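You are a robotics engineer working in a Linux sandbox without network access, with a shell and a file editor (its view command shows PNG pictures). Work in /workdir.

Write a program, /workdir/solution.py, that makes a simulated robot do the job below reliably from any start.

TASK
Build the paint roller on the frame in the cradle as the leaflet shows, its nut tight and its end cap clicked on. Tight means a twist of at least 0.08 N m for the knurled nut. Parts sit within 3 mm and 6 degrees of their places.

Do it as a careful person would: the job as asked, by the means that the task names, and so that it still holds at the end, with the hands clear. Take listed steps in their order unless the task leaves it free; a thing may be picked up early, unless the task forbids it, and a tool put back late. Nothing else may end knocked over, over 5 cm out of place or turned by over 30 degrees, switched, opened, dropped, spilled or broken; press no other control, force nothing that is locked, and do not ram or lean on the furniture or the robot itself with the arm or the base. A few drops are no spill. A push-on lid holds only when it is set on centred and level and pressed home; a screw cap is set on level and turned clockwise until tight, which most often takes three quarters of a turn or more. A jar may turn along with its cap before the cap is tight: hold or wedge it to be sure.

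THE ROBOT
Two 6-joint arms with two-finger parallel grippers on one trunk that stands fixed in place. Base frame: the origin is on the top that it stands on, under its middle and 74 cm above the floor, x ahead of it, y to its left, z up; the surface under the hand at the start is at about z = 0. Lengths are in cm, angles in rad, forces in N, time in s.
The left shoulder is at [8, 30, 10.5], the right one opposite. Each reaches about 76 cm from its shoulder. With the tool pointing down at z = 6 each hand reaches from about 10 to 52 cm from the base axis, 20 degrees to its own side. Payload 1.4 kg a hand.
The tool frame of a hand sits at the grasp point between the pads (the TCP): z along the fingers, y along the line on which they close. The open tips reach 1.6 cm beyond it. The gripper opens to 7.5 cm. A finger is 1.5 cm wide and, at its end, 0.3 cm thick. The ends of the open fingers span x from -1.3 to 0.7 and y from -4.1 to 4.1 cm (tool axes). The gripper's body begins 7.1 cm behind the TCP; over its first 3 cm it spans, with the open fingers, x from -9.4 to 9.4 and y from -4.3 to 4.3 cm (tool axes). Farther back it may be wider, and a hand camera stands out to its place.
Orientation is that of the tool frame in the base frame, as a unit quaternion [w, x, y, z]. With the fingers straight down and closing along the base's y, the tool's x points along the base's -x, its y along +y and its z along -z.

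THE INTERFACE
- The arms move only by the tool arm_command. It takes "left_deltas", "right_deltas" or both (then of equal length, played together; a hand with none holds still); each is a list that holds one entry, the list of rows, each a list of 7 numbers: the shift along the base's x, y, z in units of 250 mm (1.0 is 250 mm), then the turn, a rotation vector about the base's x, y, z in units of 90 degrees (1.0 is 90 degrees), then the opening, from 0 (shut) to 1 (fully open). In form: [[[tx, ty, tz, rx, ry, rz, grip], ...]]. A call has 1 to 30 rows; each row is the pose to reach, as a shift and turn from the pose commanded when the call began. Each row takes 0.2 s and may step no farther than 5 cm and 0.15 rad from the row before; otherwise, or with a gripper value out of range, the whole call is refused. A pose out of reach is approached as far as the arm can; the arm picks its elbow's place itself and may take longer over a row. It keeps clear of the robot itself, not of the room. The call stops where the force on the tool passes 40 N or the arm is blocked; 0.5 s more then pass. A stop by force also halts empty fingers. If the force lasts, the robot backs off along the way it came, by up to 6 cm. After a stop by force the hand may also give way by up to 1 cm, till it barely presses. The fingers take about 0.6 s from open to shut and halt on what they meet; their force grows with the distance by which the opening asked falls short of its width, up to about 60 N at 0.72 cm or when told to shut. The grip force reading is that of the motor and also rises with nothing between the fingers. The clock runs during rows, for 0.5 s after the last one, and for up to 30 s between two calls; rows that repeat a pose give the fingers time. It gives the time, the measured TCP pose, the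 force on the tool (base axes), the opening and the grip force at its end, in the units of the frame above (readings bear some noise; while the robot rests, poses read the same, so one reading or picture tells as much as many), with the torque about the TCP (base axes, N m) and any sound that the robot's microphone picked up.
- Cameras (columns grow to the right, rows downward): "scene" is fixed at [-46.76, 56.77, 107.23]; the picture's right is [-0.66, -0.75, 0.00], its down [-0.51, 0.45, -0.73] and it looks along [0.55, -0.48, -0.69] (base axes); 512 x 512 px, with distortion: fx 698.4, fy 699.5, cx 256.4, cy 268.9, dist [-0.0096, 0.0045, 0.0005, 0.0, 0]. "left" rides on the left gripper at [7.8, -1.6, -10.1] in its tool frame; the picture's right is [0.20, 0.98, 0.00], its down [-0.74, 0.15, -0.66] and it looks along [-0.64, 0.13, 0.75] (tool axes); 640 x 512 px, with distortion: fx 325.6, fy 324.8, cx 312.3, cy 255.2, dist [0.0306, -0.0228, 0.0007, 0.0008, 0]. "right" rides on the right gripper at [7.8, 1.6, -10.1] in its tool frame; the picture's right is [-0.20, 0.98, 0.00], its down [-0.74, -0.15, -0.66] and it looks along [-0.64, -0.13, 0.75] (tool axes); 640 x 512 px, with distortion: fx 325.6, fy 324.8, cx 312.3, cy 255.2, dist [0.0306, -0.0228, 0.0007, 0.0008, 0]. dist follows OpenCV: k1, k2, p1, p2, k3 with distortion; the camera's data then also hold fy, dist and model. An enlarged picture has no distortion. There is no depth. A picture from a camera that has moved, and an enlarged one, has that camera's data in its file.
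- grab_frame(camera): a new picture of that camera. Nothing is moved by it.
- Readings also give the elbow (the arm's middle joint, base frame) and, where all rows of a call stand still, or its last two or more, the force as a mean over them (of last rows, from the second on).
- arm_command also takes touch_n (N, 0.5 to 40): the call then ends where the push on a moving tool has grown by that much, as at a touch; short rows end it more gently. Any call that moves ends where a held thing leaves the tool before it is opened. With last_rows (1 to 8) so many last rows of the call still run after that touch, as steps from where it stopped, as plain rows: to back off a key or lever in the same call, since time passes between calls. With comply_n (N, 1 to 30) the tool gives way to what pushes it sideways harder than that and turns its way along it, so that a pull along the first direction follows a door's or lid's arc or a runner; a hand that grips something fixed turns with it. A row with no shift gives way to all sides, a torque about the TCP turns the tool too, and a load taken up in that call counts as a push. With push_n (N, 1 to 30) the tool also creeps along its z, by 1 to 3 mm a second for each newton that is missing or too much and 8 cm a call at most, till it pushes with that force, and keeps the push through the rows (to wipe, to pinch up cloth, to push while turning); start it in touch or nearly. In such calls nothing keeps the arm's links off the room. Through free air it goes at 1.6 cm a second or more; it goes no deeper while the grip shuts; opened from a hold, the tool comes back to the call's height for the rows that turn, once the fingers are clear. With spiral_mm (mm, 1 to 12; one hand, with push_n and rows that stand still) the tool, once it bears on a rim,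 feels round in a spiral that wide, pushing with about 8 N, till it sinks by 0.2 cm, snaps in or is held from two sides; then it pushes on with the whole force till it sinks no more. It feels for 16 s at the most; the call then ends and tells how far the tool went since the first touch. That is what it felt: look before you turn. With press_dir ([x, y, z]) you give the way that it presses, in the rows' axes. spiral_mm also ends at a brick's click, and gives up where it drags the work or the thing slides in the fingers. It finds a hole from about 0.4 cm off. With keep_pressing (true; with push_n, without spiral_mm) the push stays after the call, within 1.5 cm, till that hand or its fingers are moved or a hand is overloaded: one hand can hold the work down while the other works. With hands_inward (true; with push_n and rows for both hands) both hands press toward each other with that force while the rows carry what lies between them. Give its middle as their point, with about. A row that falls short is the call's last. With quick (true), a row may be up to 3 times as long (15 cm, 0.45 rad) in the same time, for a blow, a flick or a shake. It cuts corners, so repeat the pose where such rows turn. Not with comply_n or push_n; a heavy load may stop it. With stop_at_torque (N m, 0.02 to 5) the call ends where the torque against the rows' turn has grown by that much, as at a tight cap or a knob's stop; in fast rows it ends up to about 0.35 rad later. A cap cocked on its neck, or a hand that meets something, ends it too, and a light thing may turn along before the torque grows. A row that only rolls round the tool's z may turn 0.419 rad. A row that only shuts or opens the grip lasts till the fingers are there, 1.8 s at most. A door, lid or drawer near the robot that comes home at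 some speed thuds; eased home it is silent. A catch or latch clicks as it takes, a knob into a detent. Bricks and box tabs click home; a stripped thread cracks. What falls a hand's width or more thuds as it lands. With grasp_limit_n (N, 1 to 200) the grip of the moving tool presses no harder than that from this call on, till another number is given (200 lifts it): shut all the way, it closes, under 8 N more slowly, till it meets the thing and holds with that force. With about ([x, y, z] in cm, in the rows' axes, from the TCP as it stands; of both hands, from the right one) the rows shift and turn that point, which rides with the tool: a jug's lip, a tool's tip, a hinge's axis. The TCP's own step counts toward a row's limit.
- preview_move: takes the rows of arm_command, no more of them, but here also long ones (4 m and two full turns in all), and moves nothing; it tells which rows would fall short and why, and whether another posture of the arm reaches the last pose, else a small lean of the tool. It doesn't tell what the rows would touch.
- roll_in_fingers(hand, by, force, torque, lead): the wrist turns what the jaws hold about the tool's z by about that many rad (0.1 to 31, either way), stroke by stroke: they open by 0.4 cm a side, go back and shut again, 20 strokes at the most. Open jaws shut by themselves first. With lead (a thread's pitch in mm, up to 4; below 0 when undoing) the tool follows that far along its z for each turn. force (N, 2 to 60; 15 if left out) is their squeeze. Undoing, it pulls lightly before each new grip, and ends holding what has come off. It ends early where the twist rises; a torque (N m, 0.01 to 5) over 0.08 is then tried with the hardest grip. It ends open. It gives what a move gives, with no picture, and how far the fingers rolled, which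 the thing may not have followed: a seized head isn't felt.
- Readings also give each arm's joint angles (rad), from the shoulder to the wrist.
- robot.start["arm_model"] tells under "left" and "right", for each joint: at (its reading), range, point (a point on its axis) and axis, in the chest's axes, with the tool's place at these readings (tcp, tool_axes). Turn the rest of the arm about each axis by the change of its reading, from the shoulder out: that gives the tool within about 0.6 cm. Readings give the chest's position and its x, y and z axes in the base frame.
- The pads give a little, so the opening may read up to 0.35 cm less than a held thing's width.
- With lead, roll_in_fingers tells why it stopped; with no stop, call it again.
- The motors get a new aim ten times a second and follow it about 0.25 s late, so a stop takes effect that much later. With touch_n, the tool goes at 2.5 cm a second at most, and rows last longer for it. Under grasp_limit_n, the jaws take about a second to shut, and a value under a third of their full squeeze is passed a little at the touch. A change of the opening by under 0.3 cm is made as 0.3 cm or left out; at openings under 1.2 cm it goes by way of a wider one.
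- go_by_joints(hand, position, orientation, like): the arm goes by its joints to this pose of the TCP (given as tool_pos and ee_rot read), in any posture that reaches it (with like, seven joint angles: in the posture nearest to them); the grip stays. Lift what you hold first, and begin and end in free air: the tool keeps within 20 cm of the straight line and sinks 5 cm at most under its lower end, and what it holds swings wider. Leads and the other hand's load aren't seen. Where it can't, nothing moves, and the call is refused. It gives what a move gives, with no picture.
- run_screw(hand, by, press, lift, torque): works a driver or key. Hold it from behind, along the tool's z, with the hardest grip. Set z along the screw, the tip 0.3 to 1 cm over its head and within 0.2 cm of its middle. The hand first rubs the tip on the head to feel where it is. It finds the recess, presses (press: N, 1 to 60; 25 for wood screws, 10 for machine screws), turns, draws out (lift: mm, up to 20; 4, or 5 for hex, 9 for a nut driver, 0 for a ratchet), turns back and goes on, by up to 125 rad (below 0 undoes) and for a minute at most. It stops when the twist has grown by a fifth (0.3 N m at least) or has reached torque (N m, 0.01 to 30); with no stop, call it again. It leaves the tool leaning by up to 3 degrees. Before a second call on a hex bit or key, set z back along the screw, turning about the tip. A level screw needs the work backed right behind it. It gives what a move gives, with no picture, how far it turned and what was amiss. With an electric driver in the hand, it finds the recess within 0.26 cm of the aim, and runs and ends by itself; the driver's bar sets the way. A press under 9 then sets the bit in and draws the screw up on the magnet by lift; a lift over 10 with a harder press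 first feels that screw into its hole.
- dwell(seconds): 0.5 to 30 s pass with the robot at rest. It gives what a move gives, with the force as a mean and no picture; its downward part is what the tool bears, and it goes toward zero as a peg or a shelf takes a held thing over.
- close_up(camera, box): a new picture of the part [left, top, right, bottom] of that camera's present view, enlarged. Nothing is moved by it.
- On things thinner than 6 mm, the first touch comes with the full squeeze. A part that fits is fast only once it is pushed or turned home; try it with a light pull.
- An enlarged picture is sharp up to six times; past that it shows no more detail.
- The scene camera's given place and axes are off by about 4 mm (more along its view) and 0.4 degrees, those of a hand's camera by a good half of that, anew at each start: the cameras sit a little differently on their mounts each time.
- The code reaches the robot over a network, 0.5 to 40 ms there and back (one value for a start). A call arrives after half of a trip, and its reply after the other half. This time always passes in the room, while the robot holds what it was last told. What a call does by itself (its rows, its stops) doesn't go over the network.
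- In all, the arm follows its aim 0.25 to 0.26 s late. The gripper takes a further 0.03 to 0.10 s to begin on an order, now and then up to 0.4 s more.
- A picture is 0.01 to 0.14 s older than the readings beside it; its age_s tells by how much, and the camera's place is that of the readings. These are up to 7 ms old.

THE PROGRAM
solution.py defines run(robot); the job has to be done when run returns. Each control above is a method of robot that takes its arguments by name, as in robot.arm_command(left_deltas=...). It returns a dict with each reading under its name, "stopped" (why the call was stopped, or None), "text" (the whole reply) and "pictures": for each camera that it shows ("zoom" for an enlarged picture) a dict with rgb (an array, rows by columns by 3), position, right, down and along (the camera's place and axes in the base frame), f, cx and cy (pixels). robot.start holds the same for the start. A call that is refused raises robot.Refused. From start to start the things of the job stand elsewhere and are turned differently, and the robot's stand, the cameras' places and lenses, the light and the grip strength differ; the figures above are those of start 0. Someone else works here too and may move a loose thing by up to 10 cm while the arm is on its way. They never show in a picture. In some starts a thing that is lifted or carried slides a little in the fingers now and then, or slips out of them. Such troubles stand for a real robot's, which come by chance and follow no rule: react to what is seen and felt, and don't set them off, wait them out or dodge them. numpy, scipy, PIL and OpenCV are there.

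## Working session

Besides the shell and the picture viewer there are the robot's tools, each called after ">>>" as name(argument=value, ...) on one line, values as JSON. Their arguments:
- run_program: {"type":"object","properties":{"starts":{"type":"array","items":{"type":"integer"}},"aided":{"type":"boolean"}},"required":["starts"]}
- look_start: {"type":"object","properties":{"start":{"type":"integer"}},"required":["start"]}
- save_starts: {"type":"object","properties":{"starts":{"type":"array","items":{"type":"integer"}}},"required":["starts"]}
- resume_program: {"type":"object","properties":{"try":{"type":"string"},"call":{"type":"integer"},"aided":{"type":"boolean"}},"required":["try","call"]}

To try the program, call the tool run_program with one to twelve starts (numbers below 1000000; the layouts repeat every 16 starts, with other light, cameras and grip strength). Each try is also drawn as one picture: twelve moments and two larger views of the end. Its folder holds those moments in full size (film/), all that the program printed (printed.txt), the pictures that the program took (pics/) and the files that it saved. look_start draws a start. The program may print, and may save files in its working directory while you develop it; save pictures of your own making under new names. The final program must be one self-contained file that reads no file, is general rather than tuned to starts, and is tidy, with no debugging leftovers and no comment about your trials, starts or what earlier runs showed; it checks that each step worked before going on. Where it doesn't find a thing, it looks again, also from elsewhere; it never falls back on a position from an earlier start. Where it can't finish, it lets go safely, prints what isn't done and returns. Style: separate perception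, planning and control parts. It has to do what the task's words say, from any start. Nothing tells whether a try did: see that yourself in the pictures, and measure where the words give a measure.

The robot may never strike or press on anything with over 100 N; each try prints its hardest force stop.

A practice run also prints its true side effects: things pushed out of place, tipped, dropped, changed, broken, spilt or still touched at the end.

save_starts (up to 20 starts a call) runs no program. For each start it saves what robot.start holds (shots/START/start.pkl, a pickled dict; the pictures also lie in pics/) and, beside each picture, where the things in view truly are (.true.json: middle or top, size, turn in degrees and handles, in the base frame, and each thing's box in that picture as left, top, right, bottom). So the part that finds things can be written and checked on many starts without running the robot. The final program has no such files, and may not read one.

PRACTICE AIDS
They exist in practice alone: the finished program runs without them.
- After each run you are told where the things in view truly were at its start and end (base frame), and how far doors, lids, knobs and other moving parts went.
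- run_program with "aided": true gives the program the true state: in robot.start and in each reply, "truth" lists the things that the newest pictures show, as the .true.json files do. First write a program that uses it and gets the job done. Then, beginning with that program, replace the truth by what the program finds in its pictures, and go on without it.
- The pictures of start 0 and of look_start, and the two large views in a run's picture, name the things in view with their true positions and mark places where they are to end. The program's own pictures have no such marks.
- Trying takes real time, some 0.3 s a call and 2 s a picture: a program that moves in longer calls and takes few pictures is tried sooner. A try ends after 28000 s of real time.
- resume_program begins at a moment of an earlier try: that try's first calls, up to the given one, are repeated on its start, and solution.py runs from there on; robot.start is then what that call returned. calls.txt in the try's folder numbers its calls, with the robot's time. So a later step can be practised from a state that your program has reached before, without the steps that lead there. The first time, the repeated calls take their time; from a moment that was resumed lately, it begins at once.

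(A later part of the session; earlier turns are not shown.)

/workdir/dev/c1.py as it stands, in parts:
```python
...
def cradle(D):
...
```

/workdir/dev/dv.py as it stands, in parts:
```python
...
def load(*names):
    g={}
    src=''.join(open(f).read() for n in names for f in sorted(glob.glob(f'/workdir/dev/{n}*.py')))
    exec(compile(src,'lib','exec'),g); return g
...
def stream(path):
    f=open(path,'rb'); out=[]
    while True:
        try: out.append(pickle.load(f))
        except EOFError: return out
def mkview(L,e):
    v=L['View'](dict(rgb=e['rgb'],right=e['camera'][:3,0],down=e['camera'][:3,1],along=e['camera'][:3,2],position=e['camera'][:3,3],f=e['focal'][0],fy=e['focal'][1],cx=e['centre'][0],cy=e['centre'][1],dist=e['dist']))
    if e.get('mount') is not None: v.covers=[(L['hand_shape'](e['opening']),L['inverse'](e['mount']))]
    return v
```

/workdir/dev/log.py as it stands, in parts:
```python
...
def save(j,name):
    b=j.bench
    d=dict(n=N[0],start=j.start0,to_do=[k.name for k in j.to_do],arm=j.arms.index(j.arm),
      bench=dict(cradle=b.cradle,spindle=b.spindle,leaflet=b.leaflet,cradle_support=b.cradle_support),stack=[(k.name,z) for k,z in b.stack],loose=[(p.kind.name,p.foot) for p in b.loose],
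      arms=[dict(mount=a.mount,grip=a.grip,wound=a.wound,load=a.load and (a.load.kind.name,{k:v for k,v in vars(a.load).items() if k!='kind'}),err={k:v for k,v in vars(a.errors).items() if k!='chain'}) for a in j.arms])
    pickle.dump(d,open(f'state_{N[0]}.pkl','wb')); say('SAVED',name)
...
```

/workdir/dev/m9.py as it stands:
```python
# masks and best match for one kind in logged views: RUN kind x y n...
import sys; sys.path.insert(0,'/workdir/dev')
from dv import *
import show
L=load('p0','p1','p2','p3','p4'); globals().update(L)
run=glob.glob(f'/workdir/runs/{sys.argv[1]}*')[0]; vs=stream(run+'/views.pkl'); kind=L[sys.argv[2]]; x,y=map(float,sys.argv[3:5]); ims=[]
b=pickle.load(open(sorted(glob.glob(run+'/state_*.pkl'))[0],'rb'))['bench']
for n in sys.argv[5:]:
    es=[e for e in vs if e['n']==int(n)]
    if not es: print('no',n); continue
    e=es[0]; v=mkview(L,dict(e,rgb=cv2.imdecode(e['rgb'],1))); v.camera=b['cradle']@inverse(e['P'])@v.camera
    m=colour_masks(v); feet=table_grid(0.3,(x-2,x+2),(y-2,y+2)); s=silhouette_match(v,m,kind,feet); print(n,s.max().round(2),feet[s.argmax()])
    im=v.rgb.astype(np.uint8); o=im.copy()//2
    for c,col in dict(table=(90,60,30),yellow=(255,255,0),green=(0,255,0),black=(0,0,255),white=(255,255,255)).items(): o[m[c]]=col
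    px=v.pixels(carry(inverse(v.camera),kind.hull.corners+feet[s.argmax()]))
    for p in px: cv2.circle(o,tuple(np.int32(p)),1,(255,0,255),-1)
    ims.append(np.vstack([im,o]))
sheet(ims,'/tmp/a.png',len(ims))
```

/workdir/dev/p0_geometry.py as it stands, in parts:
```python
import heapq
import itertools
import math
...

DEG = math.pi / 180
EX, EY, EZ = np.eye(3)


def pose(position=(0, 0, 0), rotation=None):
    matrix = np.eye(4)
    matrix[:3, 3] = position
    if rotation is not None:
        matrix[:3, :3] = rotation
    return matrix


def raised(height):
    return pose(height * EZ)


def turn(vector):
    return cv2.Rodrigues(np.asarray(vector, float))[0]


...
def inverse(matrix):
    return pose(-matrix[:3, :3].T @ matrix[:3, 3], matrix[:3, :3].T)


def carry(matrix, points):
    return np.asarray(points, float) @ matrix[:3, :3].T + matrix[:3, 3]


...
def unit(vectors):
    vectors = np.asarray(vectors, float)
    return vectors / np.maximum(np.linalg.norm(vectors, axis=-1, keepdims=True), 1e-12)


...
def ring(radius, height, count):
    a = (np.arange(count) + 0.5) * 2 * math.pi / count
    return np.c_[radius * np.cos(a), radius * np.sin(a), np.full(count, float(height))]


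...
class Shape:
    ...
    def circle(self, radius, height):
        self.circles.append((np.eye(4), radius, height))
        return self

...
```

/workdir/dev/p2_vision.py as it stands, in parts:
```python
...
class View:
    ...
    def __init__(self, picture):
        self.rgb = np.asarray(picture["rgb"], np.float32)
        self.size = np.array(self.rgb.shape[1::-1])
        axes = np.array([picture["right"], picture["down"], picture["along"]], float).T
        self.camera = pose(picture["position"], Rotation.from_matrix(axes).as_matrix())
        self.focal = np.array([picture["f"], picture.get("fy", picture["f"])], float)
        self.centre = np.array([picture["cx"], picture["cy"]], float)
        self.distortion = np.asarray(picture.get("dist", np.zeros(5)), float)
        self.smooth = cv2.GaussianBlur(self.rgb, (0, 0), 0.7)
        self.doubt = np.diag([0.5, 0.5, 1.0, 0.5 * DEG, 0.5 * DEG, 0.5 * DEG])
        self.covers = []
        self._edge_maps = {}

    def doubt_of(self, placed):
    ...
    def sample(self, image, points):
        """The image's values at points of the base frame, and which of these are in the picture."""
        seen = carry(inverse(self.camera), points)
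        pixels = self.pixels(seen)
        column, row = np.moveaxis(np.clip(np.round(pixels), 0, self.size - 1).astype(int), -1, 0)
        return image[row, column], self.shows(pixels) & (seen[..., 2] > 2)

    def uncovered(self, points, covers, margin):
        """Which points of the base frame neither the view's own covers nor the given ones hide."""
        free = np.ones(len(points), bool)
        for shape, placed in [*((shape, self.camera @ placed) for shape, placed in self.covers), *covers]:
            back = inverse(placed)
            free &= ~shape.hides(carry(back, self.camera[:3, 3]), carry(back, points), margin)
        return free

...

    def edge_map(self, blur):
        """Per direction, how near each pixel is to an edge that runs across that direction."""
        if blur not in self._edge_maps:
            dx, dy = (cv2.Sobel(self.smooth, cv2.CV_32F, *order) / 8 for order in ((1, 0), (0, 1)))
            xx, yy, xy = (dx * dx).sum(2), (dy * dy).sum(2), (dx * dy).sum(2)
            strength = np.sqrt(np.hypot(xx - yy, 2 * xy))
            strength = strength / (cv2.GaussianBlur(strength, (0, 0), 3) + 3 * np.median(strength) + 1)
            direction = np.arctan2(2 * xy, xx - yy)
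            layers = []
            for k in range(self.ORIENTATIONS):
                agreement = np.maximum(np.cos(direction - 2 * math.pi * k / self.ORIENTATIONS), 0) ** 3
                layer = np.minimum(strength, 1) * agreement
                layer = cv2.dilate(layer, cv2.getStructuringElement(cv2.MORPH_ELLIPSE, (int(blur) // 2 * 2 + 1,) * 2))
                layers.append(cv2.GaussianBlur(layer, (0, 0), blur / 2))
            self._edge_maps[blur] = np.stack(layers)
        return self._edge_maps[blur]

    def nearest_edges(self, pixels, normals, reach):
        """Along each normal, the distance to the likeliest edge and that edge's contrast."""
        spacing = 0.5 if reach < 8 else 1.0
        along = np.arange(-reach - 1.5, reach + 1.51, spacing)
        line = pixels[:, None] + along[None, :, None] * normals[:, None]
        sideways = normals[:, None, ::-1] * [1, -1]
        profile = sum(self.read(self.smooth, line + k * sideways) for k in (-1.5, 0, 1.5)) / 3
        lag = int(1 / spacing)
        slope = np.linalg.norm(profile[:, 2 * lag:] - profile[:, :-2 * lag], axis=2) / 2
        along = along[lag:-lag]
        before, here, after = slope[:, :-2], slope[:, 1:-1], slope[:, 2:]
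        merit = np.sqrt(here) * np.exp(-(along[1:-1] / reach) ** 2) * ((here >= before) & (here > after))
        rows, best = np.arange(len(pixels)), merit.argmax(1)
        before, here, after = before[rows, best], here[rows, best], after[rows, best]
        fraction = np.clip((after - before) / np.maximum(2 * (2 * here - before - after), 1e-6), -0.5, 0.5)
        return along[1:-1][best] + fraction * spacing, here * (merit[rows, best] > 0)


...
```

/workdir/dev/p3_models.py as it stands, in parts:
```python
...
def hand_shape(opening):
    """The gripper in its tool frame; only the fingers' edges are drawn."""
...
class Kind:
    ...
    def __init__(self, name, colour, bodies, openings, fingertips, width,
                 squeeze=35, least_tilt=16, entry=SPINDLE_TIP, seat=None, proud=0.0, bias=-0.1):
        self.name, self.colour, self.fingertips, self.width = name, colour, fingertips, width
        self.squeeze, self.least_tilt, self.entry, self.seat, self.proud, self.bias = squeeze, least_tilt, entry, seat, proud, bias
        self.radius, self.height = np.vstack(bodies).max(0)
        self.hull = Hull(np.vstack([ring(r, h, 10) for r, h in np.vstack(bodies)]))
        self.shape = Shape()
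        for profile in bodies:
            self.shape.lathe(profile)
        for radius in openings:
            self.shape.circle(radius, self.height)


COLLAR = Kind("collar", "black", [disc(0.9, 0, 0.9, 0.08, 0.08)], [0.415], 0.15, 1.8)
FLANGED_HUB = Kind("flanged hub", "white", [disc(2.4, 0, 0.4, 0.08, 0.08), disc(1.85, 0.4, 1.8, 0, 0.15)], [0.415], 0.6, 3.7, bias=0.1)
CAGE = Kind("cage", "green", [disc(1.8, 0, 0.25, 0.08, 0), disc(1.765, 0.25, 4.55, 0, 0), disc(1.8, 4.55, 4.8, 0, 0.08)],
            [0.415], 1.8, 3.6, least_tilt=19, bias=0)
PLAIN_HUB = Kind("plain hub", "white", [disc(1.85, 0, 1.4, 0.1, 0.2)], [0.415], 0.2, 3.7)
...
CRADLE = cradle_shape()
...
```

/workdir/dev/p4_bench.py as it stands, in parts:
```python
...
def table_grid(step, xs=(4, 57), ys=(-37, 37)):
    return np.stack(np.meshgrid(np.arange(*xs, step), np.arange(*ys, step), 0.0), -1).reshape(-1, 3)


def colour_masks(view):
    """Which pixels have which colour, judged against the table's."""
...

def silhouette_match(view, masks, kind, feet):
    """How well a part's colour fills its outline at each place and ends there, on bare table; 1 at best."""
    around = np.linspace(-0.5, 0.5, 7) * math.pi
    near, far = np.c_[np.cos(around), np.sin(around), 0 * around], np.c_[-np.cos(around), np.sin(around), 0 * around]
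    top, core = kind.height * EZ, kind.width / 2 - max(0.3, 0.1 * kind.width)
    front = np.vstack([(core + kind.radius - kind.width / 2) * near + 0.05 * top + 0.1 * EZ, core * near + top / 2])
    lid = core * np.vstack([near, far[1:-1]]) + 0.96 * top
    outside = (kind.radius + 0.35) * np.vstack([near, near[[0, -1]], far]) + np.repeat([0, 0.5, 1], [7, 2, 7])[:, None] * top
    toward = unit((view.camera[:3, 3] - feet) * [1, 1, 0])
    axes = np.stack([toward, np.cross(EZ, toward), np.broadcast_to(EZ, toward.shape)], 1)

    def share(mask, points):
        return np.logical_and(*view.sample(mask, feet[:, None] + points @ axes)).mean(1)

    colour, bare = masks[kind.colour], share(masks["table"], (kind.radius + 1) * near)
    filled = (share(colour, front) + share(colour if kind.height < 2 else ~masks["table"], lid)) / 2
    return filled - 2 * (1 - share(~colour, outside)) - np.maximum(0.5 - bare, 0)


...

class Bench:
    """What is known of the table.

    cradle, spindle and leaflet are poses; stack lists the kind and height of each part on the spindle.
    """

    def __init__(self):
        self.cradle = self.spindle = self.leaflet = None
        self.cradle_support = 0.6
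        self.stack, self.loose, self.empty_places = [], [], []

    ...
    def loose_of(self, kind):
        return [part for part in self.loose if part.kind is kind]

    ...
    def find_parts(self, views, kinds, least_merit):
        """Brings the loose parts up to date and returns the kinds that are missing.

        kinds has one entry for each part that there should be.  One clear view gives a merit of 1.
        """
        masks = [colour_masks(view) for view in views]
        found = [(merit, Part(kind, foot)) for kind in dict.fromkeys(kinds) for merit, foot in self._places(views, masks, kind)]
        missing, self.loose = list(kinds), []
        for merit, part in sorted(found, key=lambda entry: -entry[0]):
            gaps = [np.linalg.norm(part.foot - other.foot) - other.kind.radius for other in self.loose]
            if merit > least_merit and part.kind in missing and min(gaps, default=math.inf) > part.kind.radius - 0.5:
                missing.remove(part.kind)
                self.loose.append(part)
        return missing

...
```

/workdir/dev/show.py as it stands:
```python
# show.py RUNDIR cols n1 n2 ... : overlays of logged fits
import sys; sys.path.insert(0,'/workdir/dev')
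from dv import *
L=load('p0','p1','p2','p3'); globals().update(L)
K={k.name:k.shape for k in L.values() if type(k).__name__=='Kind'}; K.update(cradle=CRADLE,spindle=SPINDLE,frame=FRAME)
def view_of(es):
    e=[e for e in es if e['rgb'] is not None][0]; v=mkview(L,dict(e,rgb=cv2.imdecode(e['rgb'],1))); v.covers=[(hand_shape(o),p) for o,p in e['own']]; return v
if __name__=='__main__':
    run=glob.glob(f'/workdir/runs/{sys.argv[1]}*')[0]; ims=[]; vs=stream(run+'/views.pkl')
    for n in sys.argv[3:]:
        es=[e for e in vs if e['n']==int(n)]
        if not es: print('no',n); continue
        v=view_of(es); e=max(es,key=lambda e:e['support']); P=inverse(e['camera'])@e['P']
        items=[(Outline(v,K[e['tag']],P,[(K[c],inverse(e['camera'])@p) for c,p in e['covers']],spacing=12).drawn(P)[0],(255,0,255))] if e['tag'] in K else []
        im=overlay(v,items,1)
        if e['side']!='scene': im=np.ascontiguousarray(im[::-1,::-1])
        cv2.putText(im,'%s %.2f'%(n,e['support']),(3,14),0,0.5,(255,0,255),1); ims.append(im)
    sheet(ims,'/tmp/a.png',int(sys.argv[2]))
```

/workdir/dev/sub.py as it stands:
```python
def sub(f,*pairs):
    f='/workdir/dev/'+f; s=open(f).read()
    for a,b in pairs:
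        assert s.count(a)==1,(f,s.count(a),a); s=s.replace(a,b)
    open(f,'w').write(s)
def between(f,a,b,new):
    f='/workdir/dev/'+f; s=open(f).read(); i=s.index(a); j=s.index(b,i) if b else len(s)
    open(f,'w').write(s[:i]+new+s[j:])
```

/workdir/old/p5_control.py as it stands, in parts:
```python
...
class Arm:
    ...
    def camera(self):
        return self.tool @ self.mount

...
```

View /tmp/a.png

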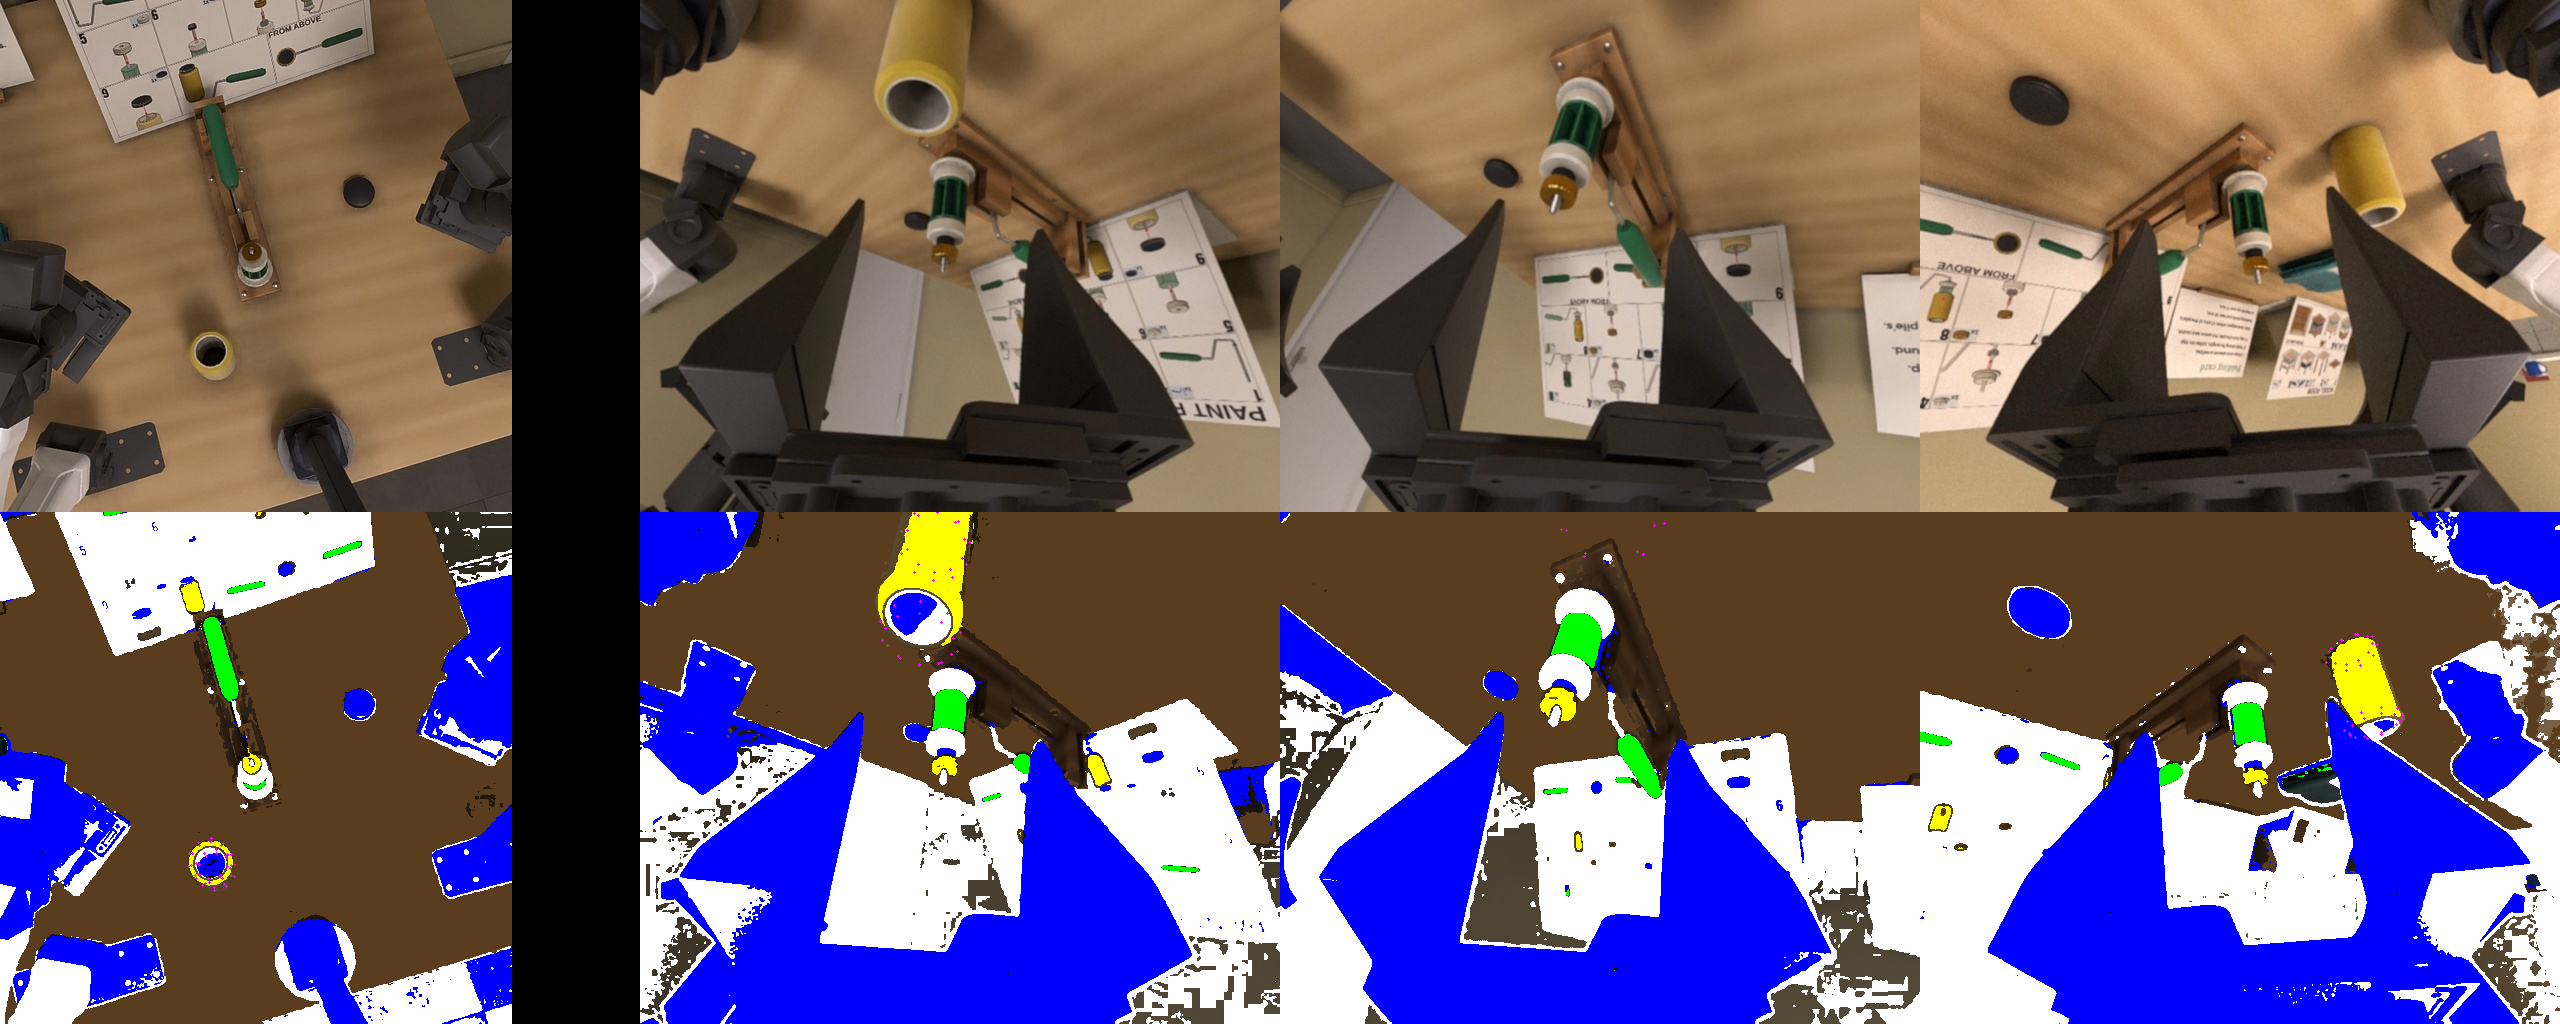

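```bash
cd /workdir && mkdir -p old/v2 && cp dev/p*.py dev/log.py old/v2/ && cat dev/m4.py | head -30; ls -la /tmp/survey.pkl; cat > /tmp/e.py <<'E'
import sys; sys.path.insert(0,'/workdir/dev')
from sub import *
sub('p0_geometry.py',('import heapq\n','import functools\nimport heapq\n'),('DEG = math.pi / 180\n','DEG = math.pi / 180\nQUARTER = math.pi / 2\n'))
between('p2_vision.py','    def edge_map(self, blur):','    def nearest_edges','''    @functools.lru_cache(maxsize=5)
    def edge_map(self, blur):
        """Per direction, how near each pixel is to an edge that runs across that direction."""
        dx, dy = (cv2.Sobel(self.smooth, cv2.CV_32F, *order) / 8 for order in ((1, 0), (0, 1)))
        xx, yy, xy = (dx * dx).sum(2), (dy * dy).sum(2), (dx * dy).sum(2)
        strength = np.sqrt(np.hypot(xx - yy, 2 * xy))
        strength = strength / (cv2.GaussianBlur(strength, (0, 0), 3) + 3 * np.median(strength) + 1)
        direction = np.arctan2(2 * xy, xx - yy)
        layers = []
        for k in range(self.ORIENTATIONS):
            agreement = np.maximum(np.cos(direction - 2 * math.pi * k / self.ORIENTATIONS), 0) ** 3
            layer = np.minimum(strength, 1) * agreement
            layer = cv2.dilate(layer, cv2.getStructuringElement(cv2.MORPH_ELLIPSE, (int(blur) // 2 * 2 + 1,) * 2))
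            layers.append(cv2.GaussianBlur(layer, (0, 0), blur / 2))
        return np.stack(layers)

''')
sub('p2_vision.py',('        self._edge_maps = {}\n',''))
sub('p3_models.py',('''        self.radius, self.height = np.vstack(bodies).max(0)
''','''        self.radius, self.height = np.vstack(bodies).max(0)
        self.tall = self.height > 2 * self.radius
'''),
('''            self.shape.circle(radius, self.height)
''','''            self.shape.circle(radius, self.height)

    def resting(self, foot, heading=0.0, pitch=0.0):
        """The pose of such a part that stands on the table or, pitched by a quarter turn, lies there."""
        middle = foot + (self.radius if pitch else self.height / 2) * EZ
        return pose(middle, turn(heading * EZ) @ turn(pitch * EY)) @ raised(-self.height / 2)
'''))
between('p4_bench.py','def silhouette_match(','class Bench:','''def silhouette_match(view, masks, kind, middles, axis):
    """How well a part's colour fills its outline at each place and ends there, on bare table; 1 at best."""
    eye = unit(view.camera[:3, 3] - middles)[:, None]
    axis = axis * np.where(eye @ axis < 0, -1, 1)[..., None]
    across = unit(np.cross(axis, eye))
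    angles = np.r_[np.linspace(-1, 1, 7), 1, np.linspace(1, 3, 7), 3][:, None] * QUARTER
    levels = np.repeat([-0.5, 0, 0.5, 0], [7, 1, 7, 1])[:, None]
    radial, outward = (np.cos(angles) * np.cross(across, normal) + np.sin(angles) * across for normal in (axis, eye))

    def share(mask, radius, margin):
        points = middles[:, None] + levels * kind.height * axis + radius * radial + margin * outward
        return np.logical_and(*view.sample(mask, points)).mean(1)

    colour = masks[kind.colour]
    filled = share(colour, np.where(levels < 0, kind.radius, kind.width / 2), -max(0.3, 0.07 * kind.width))
    ends = share(~colour, kind.radius, 0.22 + 0.04 * kind.height)
    return filled - 2 * (1 - ends) - 2 * np.maximum(0.3 - share(masks["table"], kind.radius, 0.9), 0)


class Part:
    """A loose part: the place on the table under its middle and, if it has fallen over, the heading of its axis."""

    def __init__(self, kind, foot, lying=None):
        self.kind, self.foot, self.lying = kind, foot, lying

    @property
    def placed(self):
        return self.kind.resting(self.foot) if self.lying is None else self.kind.resting(self.foot, self.lying, QUARTER)

    def matches(self, other):
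        if self.kind is not other.kind or math.dist(self.foot, other.foot) > 1.5:
            return False
        return abs(self.placed[:3, 2] @ other.placed[:3, 2]) > math.cos(25 * DEG)


''')
between('p4_bench.py','        found = [(merit, Part(kind, foot))',None,'''        found = [entry for kind in dict.fromkeys(kinds) for entry in self._with_memory(kind, self._sightings(views, masks, kind))]
        missing, self.loose = list(kinds), []
        for merit, part in sorted(((merit - self._against(views, masks, part), part) for merit, part in found), key=lambda entry: -entry[0]):
            gaps = [math.dist(part.foot, other.foot) - other.kind.radius for other in self.loose]
            if merit > least_merit and part.kind in missing and min(gaps, default=math.inf) > part.kind.radius - 0.5:
                missing.remove(part.kind)
                self.loose.append(part)
        return missing

    def _sightings(self, views, masks, kind):
        """The parts of this kind that the views seem to show, with their merits."""
        feet = table_grid(0.3)
        feet = feet[carry(inverse(self.leaflet), feet)[:, 0] < -kind.radius]
        sightings = []
        for postures, weight in (([None], 1.0), (np.arange(0, 180, 10) * DEG, 0.95))[:1 + kind.tall]:
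            merits = np.array([sum(self._merits(view, mask, Part(kind, np.zeros(3), lying), feet) for view, mask in zip(views, masks))
                               for lying in postures])
            for _ in range(6):
                posture, cell = np.unravel_index(merits.argmax(), merits.shape)
                if merits[posture, cell] > 0.25:
                    close = np.linalg.norm(feet - feet[cell], axis=1) < 1.5
                    foot = np.average(feet[close], 0, merits[posture, close] ** 2)
                    sightings.append((weight * merits[posture, cell], Part(kind, foot, postures[posture])))
                    merits[:, close] = 0
        return sightings

    def _merits(self, view, masks, model, feet):
        """How much one view speaks for a part like the model at each of these places."""
        kind, axis = model.kind, model.placed[:3, 2]
        middles, merits = feet + carry(model.placed, kind.height / 2 * EZ), np.zeros(len(feet))
        wall = unit(np.cross(axis, np.cross(view.camera[:3, 3] - middles, axis))) * (kind.width / 2 - 0.35)
        cells = np.flatnonzero(np.logical_and(*view.sample(masks[kind.colour], middles + wall)))
        match = silhouette_match(view, masks, kind, middles[cells], axis)
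        cells, match = cells[match > 0.4], match[match > 0.4]
        merits[cells] = (match - 0.4) / 0.6 * view.uncovered(middles[cells], [(CRADLE, self.cradle), *self.covers], 0.1)
        return merits

    def _with_memory(self, kind, sightings):
        """A part that is known already counts for a little more than one clear view."""
        for known in self.loose_of(kind):
            merit, seen = next((entry for entry in sightings if entry[1].matches(known)), (0.0, known))
            sightings = [entry for entry in sightings if entry[1] is not seen]
            sightings.append((merit + 1.05, Part(kind, (known.foot + merit * seen.foot) / (1 + merit), seen.lying)))
        return sightings

    def _against(self, views, masks, part):
        """What speaks against a part: views of bare table in its place, and close looks that found nothing there."""
        kind = part.kind
        around = carry(part.placed, np.vstack([ring(radius, kind.height / 2, 10) for radius in (0.3, kind.radius, kind.radius + 0.7)]))
        bare = sum(np.logical_and(*view.sample(mask["table"], around)).mean() > 0.95 for view, mask in zip(views, masks))
        return 2 * bare + 0.5 * sum(map(part.matches, self.mistaken))
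''')
sub('p4_bench.py',('self.empty_places = [], [], []','self.mistaken = [], [], []'))
E
python3 /tmp/e.py
```

```text
import sys; sys.path.insert(0,'/workdir/dev')
from dv import *
L=load('p0','p1','p2','p3','p4'); globals().update(L)
ALL=[COLLAR,FLANGED_HUB,CAGE,PLAIN_HUB,COLLAR,NUT,SLEEVE,CAP]
D=pickle.load(open('/tmp/survey.pkl','rb'))
def rep(b,parts,bad=False):
    o=[]
    for p in b.loose:
        d=min(np.linalg.norm(p.foot[:2]-c[:2]) for n,c in parts if n==p.kind.name)
        if not bad or d>1.2: o.append('%s %.1f'%(p.kind.name[:3],d)+('!!(%.0f,%.0f)'%tuple(p.foot[:2]) if d>1.2 else ''))
    return ' '.join(o)
for s,(W,parts,views) in D.items():
    vs=[mkview(L,e) for e in views]; b=Bench(); b.cradle=b.spindle=W; t=time.time(); b.find_leaflet(vs)
    lf=[t for t in json.load(open(glob.glob(f'/workdir/shots/{s-16}/pics/*scene*.true.json')[0])) if 'leaf' in t['name']][0] if 0 else None
    st,log=pickle.load(open(f'/workdir/runs/020_start{s}/log.pkl','rb')); lf=[t for t in st['truth'] if 'leaf' in t['name']][0]
    print(s,'leaflet %.1fs'%(time.time()-t),carry(inverse(b.leaflet),lf['centre'])[0].round(1),round(b.leaflet[1,0]/DEG-lf['yaw']-90,1),end=' ')
    miss=b.find_parts(vs,ALL,.3); print(rep(b,parts),[k.name for k in miss],end=' | ')
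    for i,v in enumerate(vs):
        b.loose=[]; b.find_parts([v],ALL,.85); print(len(b.loose),rep(b,parts,1),end='')
    print()
-rw-r--r-- 1 agent agent 91318664 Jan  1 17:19 /tmp/survey.pkl
```

```bash
cd /workdir && sed -i "s/o.append('%s %.1f'%(p.kind.name\[:3\],d)+/o.append('%s%s %.1f'%(p.kind.name[:3],'' if getattr(p,'lying',None) is None else 'LYING',d)+/; s/if not bad or d>1.2:/if not bad or d>1.2 or getattr(p,'lying',None) is not None:/" dev/m4.py && time python3 dev/m4.py && sed "s#L=load('p0','p1','p2','p3','p4')#L={}; exec(''.join(open(f).read() for f in sorted(glob.glob('/workdir/old/v2/p[0-4]*'))),L)#" dev/m4.py > /tmp/m4old.py && time python3 /tmp/m4old.py
```

```text
16 leaflet 0.9s 9.6 1.0 col 0.0 fla 0.2 nut 0.0 end 0.1 col 0.1 cag 0.1 pla 0.1 sle 0.5 [] | 7 2 3 5 4 2 1 1 4 3 2 2 
17 leaflet 0.8s 9.7 0.0 col 0.0 nut 0.1 cag 0.0 pla 0.0 fla 0.2 end 0.2 col 0.1 sle 0.5 [] | 6 cagLYING 0.73 3 5 cagLYING 0.74 3 1 1 3 4 0 1 
18 leaflet 0.8s 9.4 1.0 fla 0.1 pla 0.1 cag 0.0 col 0.1 col 0.1 end 0.0 nut 0.1 sle 0.4 [] | 4 1 4 2 2 4 1 0 3 4 0 2 
19 leaflet 0.8s 9.4 -1.0 nut 0.1 end 0.1 fla 0.2 col 0.0 col 0.1 cag 0.0 pla 0.1 sleLYING 2.6!!(15,14) [] | 7 4 3 5 3 5 1 0 4 3 2 cagLYING 1.01 
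20 leaflet 0.8s 9.9 -1.0 fla 0.1 cag 0.1 col 0.1 col 0.2 pla 0.1 nut 0.1 end 0.3 sle 0.7 [] | 4 5 cagLYING 1.4!!(46,14)3 4 3 cagLYING 1.5!!(46,14)3 3 1 2 2 0 0 
21 leaflet 0.9s 9.6 -1.0 col 0.1 pla 0.1 col 0.1 cag 0.1 fla 0.1 nut 0.0 end 0.0 sle 0.6 [] | 5 4 4 3 2 3 2 1 4 4 1 2 
22 leaflet 0.7s 9.5 1.0 col 0.0 fla 0.1 col 0.1 nut 0.1 pla 0.2 end 0.1 cag 0.3 sle 0.5 [] | 4 3 5 4 3 4 1 1 4 4 4 2 
23 leaflet 0.8s 9.7 0.0 pla 0.0 col 0.1 nut 0.1 cag 0.0 col 0.1 end 0.1 fla 0.0 sleLYING 3.3!!(18,19) [] | 6 2 6 6 5 5 3 1 3 3 1 3 
16 leaflet 0.9s 9.6 1.0 fla 0.3 col 0.1 nut 0.0 end 0.1 sle 0.3 col 0.1 cag 0.1 pla 0.1 [] | 7 3 4 5 4 2 1 1 5 4 3 2 
17 leaflet 1.0s 9.7 0.0 col 0.0 cag 0.0 nut 0.1 pla 0.1 fla 0.4 sle 0.2 end 0.2 col 0.1 [] | 7 3 5 6 4 3 1 1 5 4 0 1 
18 leaflet 0.8s 9.4 1.0 col 0.1 fla 0.1 cag 0.0 pla 0.1 col 0.1 sle 0.3 end 0.1 nut 0.1 [] | 7 1 5 4 5 4 1 0 4 4 1 2 
19 leaflet 0.9s 9.4 -1.0 nut 0.1 end 0.1 cag 0.1 fla 0.3 col 0.1 col 0.0 pla 0.1 sle 0.1 [] | 8 4 4 5 6 5 1 0 5 3 3 pla 20.0!!(19,11)1 
20 leaflet 0.7s 9.9 -1.0 cag 0.1 fla 0.2 nut 0.0 sle 0.1 pla 0.0 col 0.1 col 0.2 end 0.4 [] | 6 7 2 5 5 3 1 1 3 4 0 0 
21 leaflet 0.8s 9.6 -1.0 pla 0.1 col 0.1 cag 0.1 col 0.1 sle 0.3 nut 0.0 fla 0.2 end 0.0 [] | 7 4 6 5 2 3 2 1 5 5 2 2 
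22 leaflet 0.8s 9.5 1.0 col 0.0 fla 0.1 col 0.1 nut 0.1 pla 0.2 end 0.1 cag 0.1 sle 0.9 [] | 4 4 5 4 3 5 2 1 5 5 4 2 
23 leaflet 0.9s 9.7 0.0 col 0.1 pla 0.1 cag 0.1 nut 0.1 col 0.1 end 0.2 fla 0.1 sle 0.3 [] | 7 3 7 6 4 5 4 1 6 5 1 3 
real	1m53.604s
user	1m57.760s
sys	0m0.677s

real	0m32.694s
user	0m38.023s
sys	0m0.433s
```

```bash
cd /workdir && cat > /tmp/e.py <<'E'
import sys; sys.path.insert(0,'/workdir/dev')
from sub import *
between('p4_bench.py','def silhouette_match(','class Part:','''def silhouette_match(view, masks, kind, middles, axis):
    """How well a part's colour fills its outline at each place and ends there, on bare table; 1 at best."""
    eye = unit(view.camera[:3, 3] - middles)
    axis = axis * np.where(eye @ axis < 0, -1, 1)[:, None]
    across = unit(np.cross(axis, eye))
    axes = np.stack([np.cross(across, axis), across, axis], 1)

    def share(mask, *points):
        return np.logical_and(*view.sample(mask, middles[:, None] + np.vstack(points) @ axes)).mean(1)

    around = np.linspace(-1, 1, 7) * QUARTER
    near, far = np.c_[np.cos(around), np.sin(around), 0 * around], np.c_[-np.cos(around), np.sin(around), 0 * around]
    circle, top = np.vstack([near, far[1:-1]]), kind.height / 2 * EZ
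    core, beyond = kind.width / 2 - max(0.3, 0.1 * kind.width), kind.radius + 0.35
    colour, end = masks[kind.colour], top + 0.25 * kind.tall * EZ
    wall = share(colour, (core + kind.radius - kind.width / 2) * near - 0.9 * top + 0.1 * EZ, core * near)
    if kind.tall:
        wall = np.maximum(wall, share(colour, (kind.radius - 0.35) * circle + top))
    lid = share(~masks["table"] if kind.tall else colour, core * circle + 0.92 * top)
    outside = share(~colour, beyond * near - end, beyond * near[[0, -1]], beyond * far + end)
    bare = share(masks["table"], (kind.radius + 1) * near - end)
    return (wall + lid) / 2 - 2 * (1 - outside) - np.maximum(0.5 - bare, 0)


''')
between('p4_bench.py','        for postures, weight in','    def _with_memory','''        for postures, weight in (([None], 1.0), (np.arange(0, 180, 10) * DEG, 0.8))[:1 + kind.tall]:
            merits = weight * sum(self._merits(view, mask, kind, postures, feet) for view, mask in zip(views, masks))
            while merits.max() > 0.25:
                posture, cell = np.unravel_index(merits.argmax(), merits.shape)
                close = np.linalg.norm(feet - feet[cell], axis=1) < 1.5
                foot = np.average(feet[close], 0, merits[posture, close] ** 2)
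                sightings.append((merits.max(), Part(kind, foot, postures[posture])))
                merits[:, close] = 0
        return sightings

    def _merits(self, view, masks, kind, postures, feet):
        """How much one view speaks for a part in each of these postures at each of these places."""
        poses = [Part(kind, np.zeros(3), posture).placed for posture in postures]
        middles = feet + carry(poses[0], kind.height / 2 * EZ)
        rim = unit((view.camera[:3, 3] - feet) * [1, 1, 0]) * (kind.width / 2 - 0.35)
        cells = np.flatnonzero(np.logical_and(*view.sample(masks[kind.colour], middles + rim)))
        matches = np.array([silhouette_match(view, masks, kind, middles[cells], placed[:3, 2]) for placed in poses])
        cells, matches = cells[matches.max(0) > 0.4], matches[:, matches.max(0) > 0.4]
        merits = np.zeros((len(poses), len(feet)))
        merits[:, cells] = np.maximum(matches - 0.4, 0) / 0.6 * view.uncovered(middles[cells], [(CRADLE, self.cradle), *self.covers], 0.1)
        return merits

''')
sub('p3_models.py',('self.tall = self.height > 2 * self.radius','self.tall = bool(self.height > 2 * self.radius)'))
sub('m9.py',('silhouette_match(v,m,kind,feet)','silhouette_match(v,m,kind,feet+kind.height/2*EZ,EZ)'))
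E
python3 /tmp/e.py; time python3 dev/m4.py; python3 dev/m9.py 025_start3 SLEEVE 16 9.3 390 393 409
cat > dev/m10.py <<'E'
# finder on logged views: RUN kinds n...
import sys; sys.path.insert(0,'/workdir/dev')
from dv import *
L=load('p0','p1','p2','p3','p4'); globals().update(L)
run=glob.glob(f'/workdir/runs/{sys.argv[1]}*')[0]; vs=stream(run+'/views.pkl'); kinds=[L[k] for k in sys.argv[2].split(',')]
b=Bench(); vars(b).update(pickle.load(open(sorted(glob.glob(run+'/state_*.pkl'))[0],'rb'))['bench']); V=[]
for n in sys.argv[3:]:
    es=[e for e in vs if e['n']==int(n) and e['tag']=='cradle']
    if not es: continue
    e=es[0]; v=mkview(L,dict(e,rgb=cv2.imdecode(e['rgb'],1))); v.covers=[(hand_shape(o),p) for o,p in e['own']]
    if e['support']>.55: v.camera=b.cradle@inverse(e['P'])@v.camera
    V.append(v); print(n,[('%.2f'%m,p.foot[:2].round(1),p.lying and round(p.lying/DEG)) for k in kinds for m,p in sorted(b._sightings([v],[colour_masks(v)],k),key=lambda e:-e[0])[:3]])
b.find_parts(V,kinds,.3); print([(p.foot,p.lying) for p in b.loose])
E
python3 dev/m10.py 025_start5 SLEEVE $(seq 371 420)
```

```text
16 leaflet 1.0s 9.6 1.0 fla 0.3 col 0.1 nut 0.0 end 0.1 sle 0.2 col 0.1 cag 0.1 pla 0.1 [] | 7 3 4 5 4 2 1 1 5 4 3 2 
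17 leaflet 0.9s 9.7 0.0 col 0.0 cag 0.1 nut 0.1 pla 0.1 fla 0.4 sle 0.2 end 0.2 col 0.1 [] | 7 3 5 6 4 3 1 1 5 4 0 1 
18 leaflet 0.9s 9.4 1.0 col 0.1 fla 0.1 cag 0.1 pla 0.1 col 0.1 sle 0.3 end 0.1 nut 0.1 [] | 7 1 5 5 5 4 1 0 4 4 1 2 
19 leaflet 0.8s 9.4 -1.0 nut 0.1 end 0.1 cag 0.1 fla 0.3 col 0.1 col 0.0 pla 0.1 sle 0.1 [] | 8 4 5 5 6 5 1 0 5 3 3 pla 20.0!!(19,11)1 
20 leaflet 0.8s 9.9 -1.0 cag 0.0 fla 0.2 nut 0.0 sle 0.1 pla 0.0 col 0.1 col 0.2 end 0.4 [] | 6 7 2 5 5 3 1 1 4 4 0 0 
21 leaflet 0.8s 9.6 -1.0 pla 0.1 col 0.1 cag 0.0 col 0.1 sle 0.2 nut 0.0 fla 0.2 end 0.0 [] | 7 4 6 5 2 4 2 1 5 5 2 2 
22 leaflet 0.8s 9.5 1.0 col 0.0 fla 0.1 col 0.1 nut 0.1 pla 0.2 cag 0.3 end 0.1 sle 0.9 [] | 4 4 6 4 3 5 2 1 5 5 5 2 
23 leaflet 0.9s 9.7 0.0 col 0.1 pla 0.1 cag 0.1 nut 0.1 col 0.1 end 0.2 fla 0.1 sle 0.2 [] | 7 3 7 6 4 5 4 1 6 5 1 3 
390 1.0 [15.8  9.4  0. ]
393 0.35 [17.   7.6  0. ]
409 1.0 [15.8  8.8  0. ]
371 [('0.32', array([27. , -2.7]), 60)]
379 []
383 [('0.28', array([27. , -2.6]), 40)]
386 [('0.52', array([ 38.1, -18.2]), None), ('0.52', array([ 44.6, -23.8]), 150), ('0.47', array([ 39.5, -19.9]), 130)]
388 [('0.47', array([ 35.5, -13.6]), 110), ('0.47', array([ 38.3, -11.6]), 150), ('0.41', array([ 37.7, -10.2]), 160)]
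390 [('0.58', array([ 23.5, -21.3]), 100), ('0.37', array([ 22.9, -16.5]), 80), ('0.36', array([ 22.8, -18.9]), 90)]
392 [('0.80', array([18.2, 28.9]), 120), ('0.41', array([17. , 25.6]), 30), ('0.41', array([17.8, 27.4]), 110)]
394 []
396 []
398 [('0.75', array([17.9, 29.7]), 120), ('0.47', array([18.2, 28.4]), 120), ('0.47', array([18.7, 31.8]), 100)]
402 [('0.64', array([17.2, 27.9]), 110), ('0.63', array([15.5, 30.6]), 130), ('0.61', array([17.6, 29.7]), 120)]
404 [('0.52', array([38.5, 13.5]), 20), ('0.47', array([38.8, 15.1]), 30), ('0.42', array([20.5, 27.2]), None)]
407 [('0.54', array([23.4, 25.8]), 40), ('0.51', array([22.6, 18.3]), None), ('0.39', array([21.2, 21.1]), 100)]
409 []
411 [('0.33', array([23.5, 10.7]), None)]
413 []
415 []
[(array([17.945, 29.192,  0.   ]), np.float64(2.0943951023931953))]
real	1m12.460s
user	1m17.516s
sys	0m0.412s
```

```bash
cd /workdir && sed -i "s/v.camera=b\['cradle'\]/v.covers=[(hand_shape(o),p) for o,p in e['own']]; v.camera=b['cradle']/" dev/m9.py && python3 dev/m9.py 025_start5 SLEEVE 38 -18 386 390 402 && python3 -c "
from PIL import Image
i=Image.open('/tmp/a.png'); i.resize((i.width*3//4,i.height*3//4)).save('/tmp/a.png')"
```

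```text
386 0.71 [ 38.1 -18.2   0. ]
390 0.5 [ 36. -20.   0.]
402 0.5 [ 38.4 -17.9   0. ]
```

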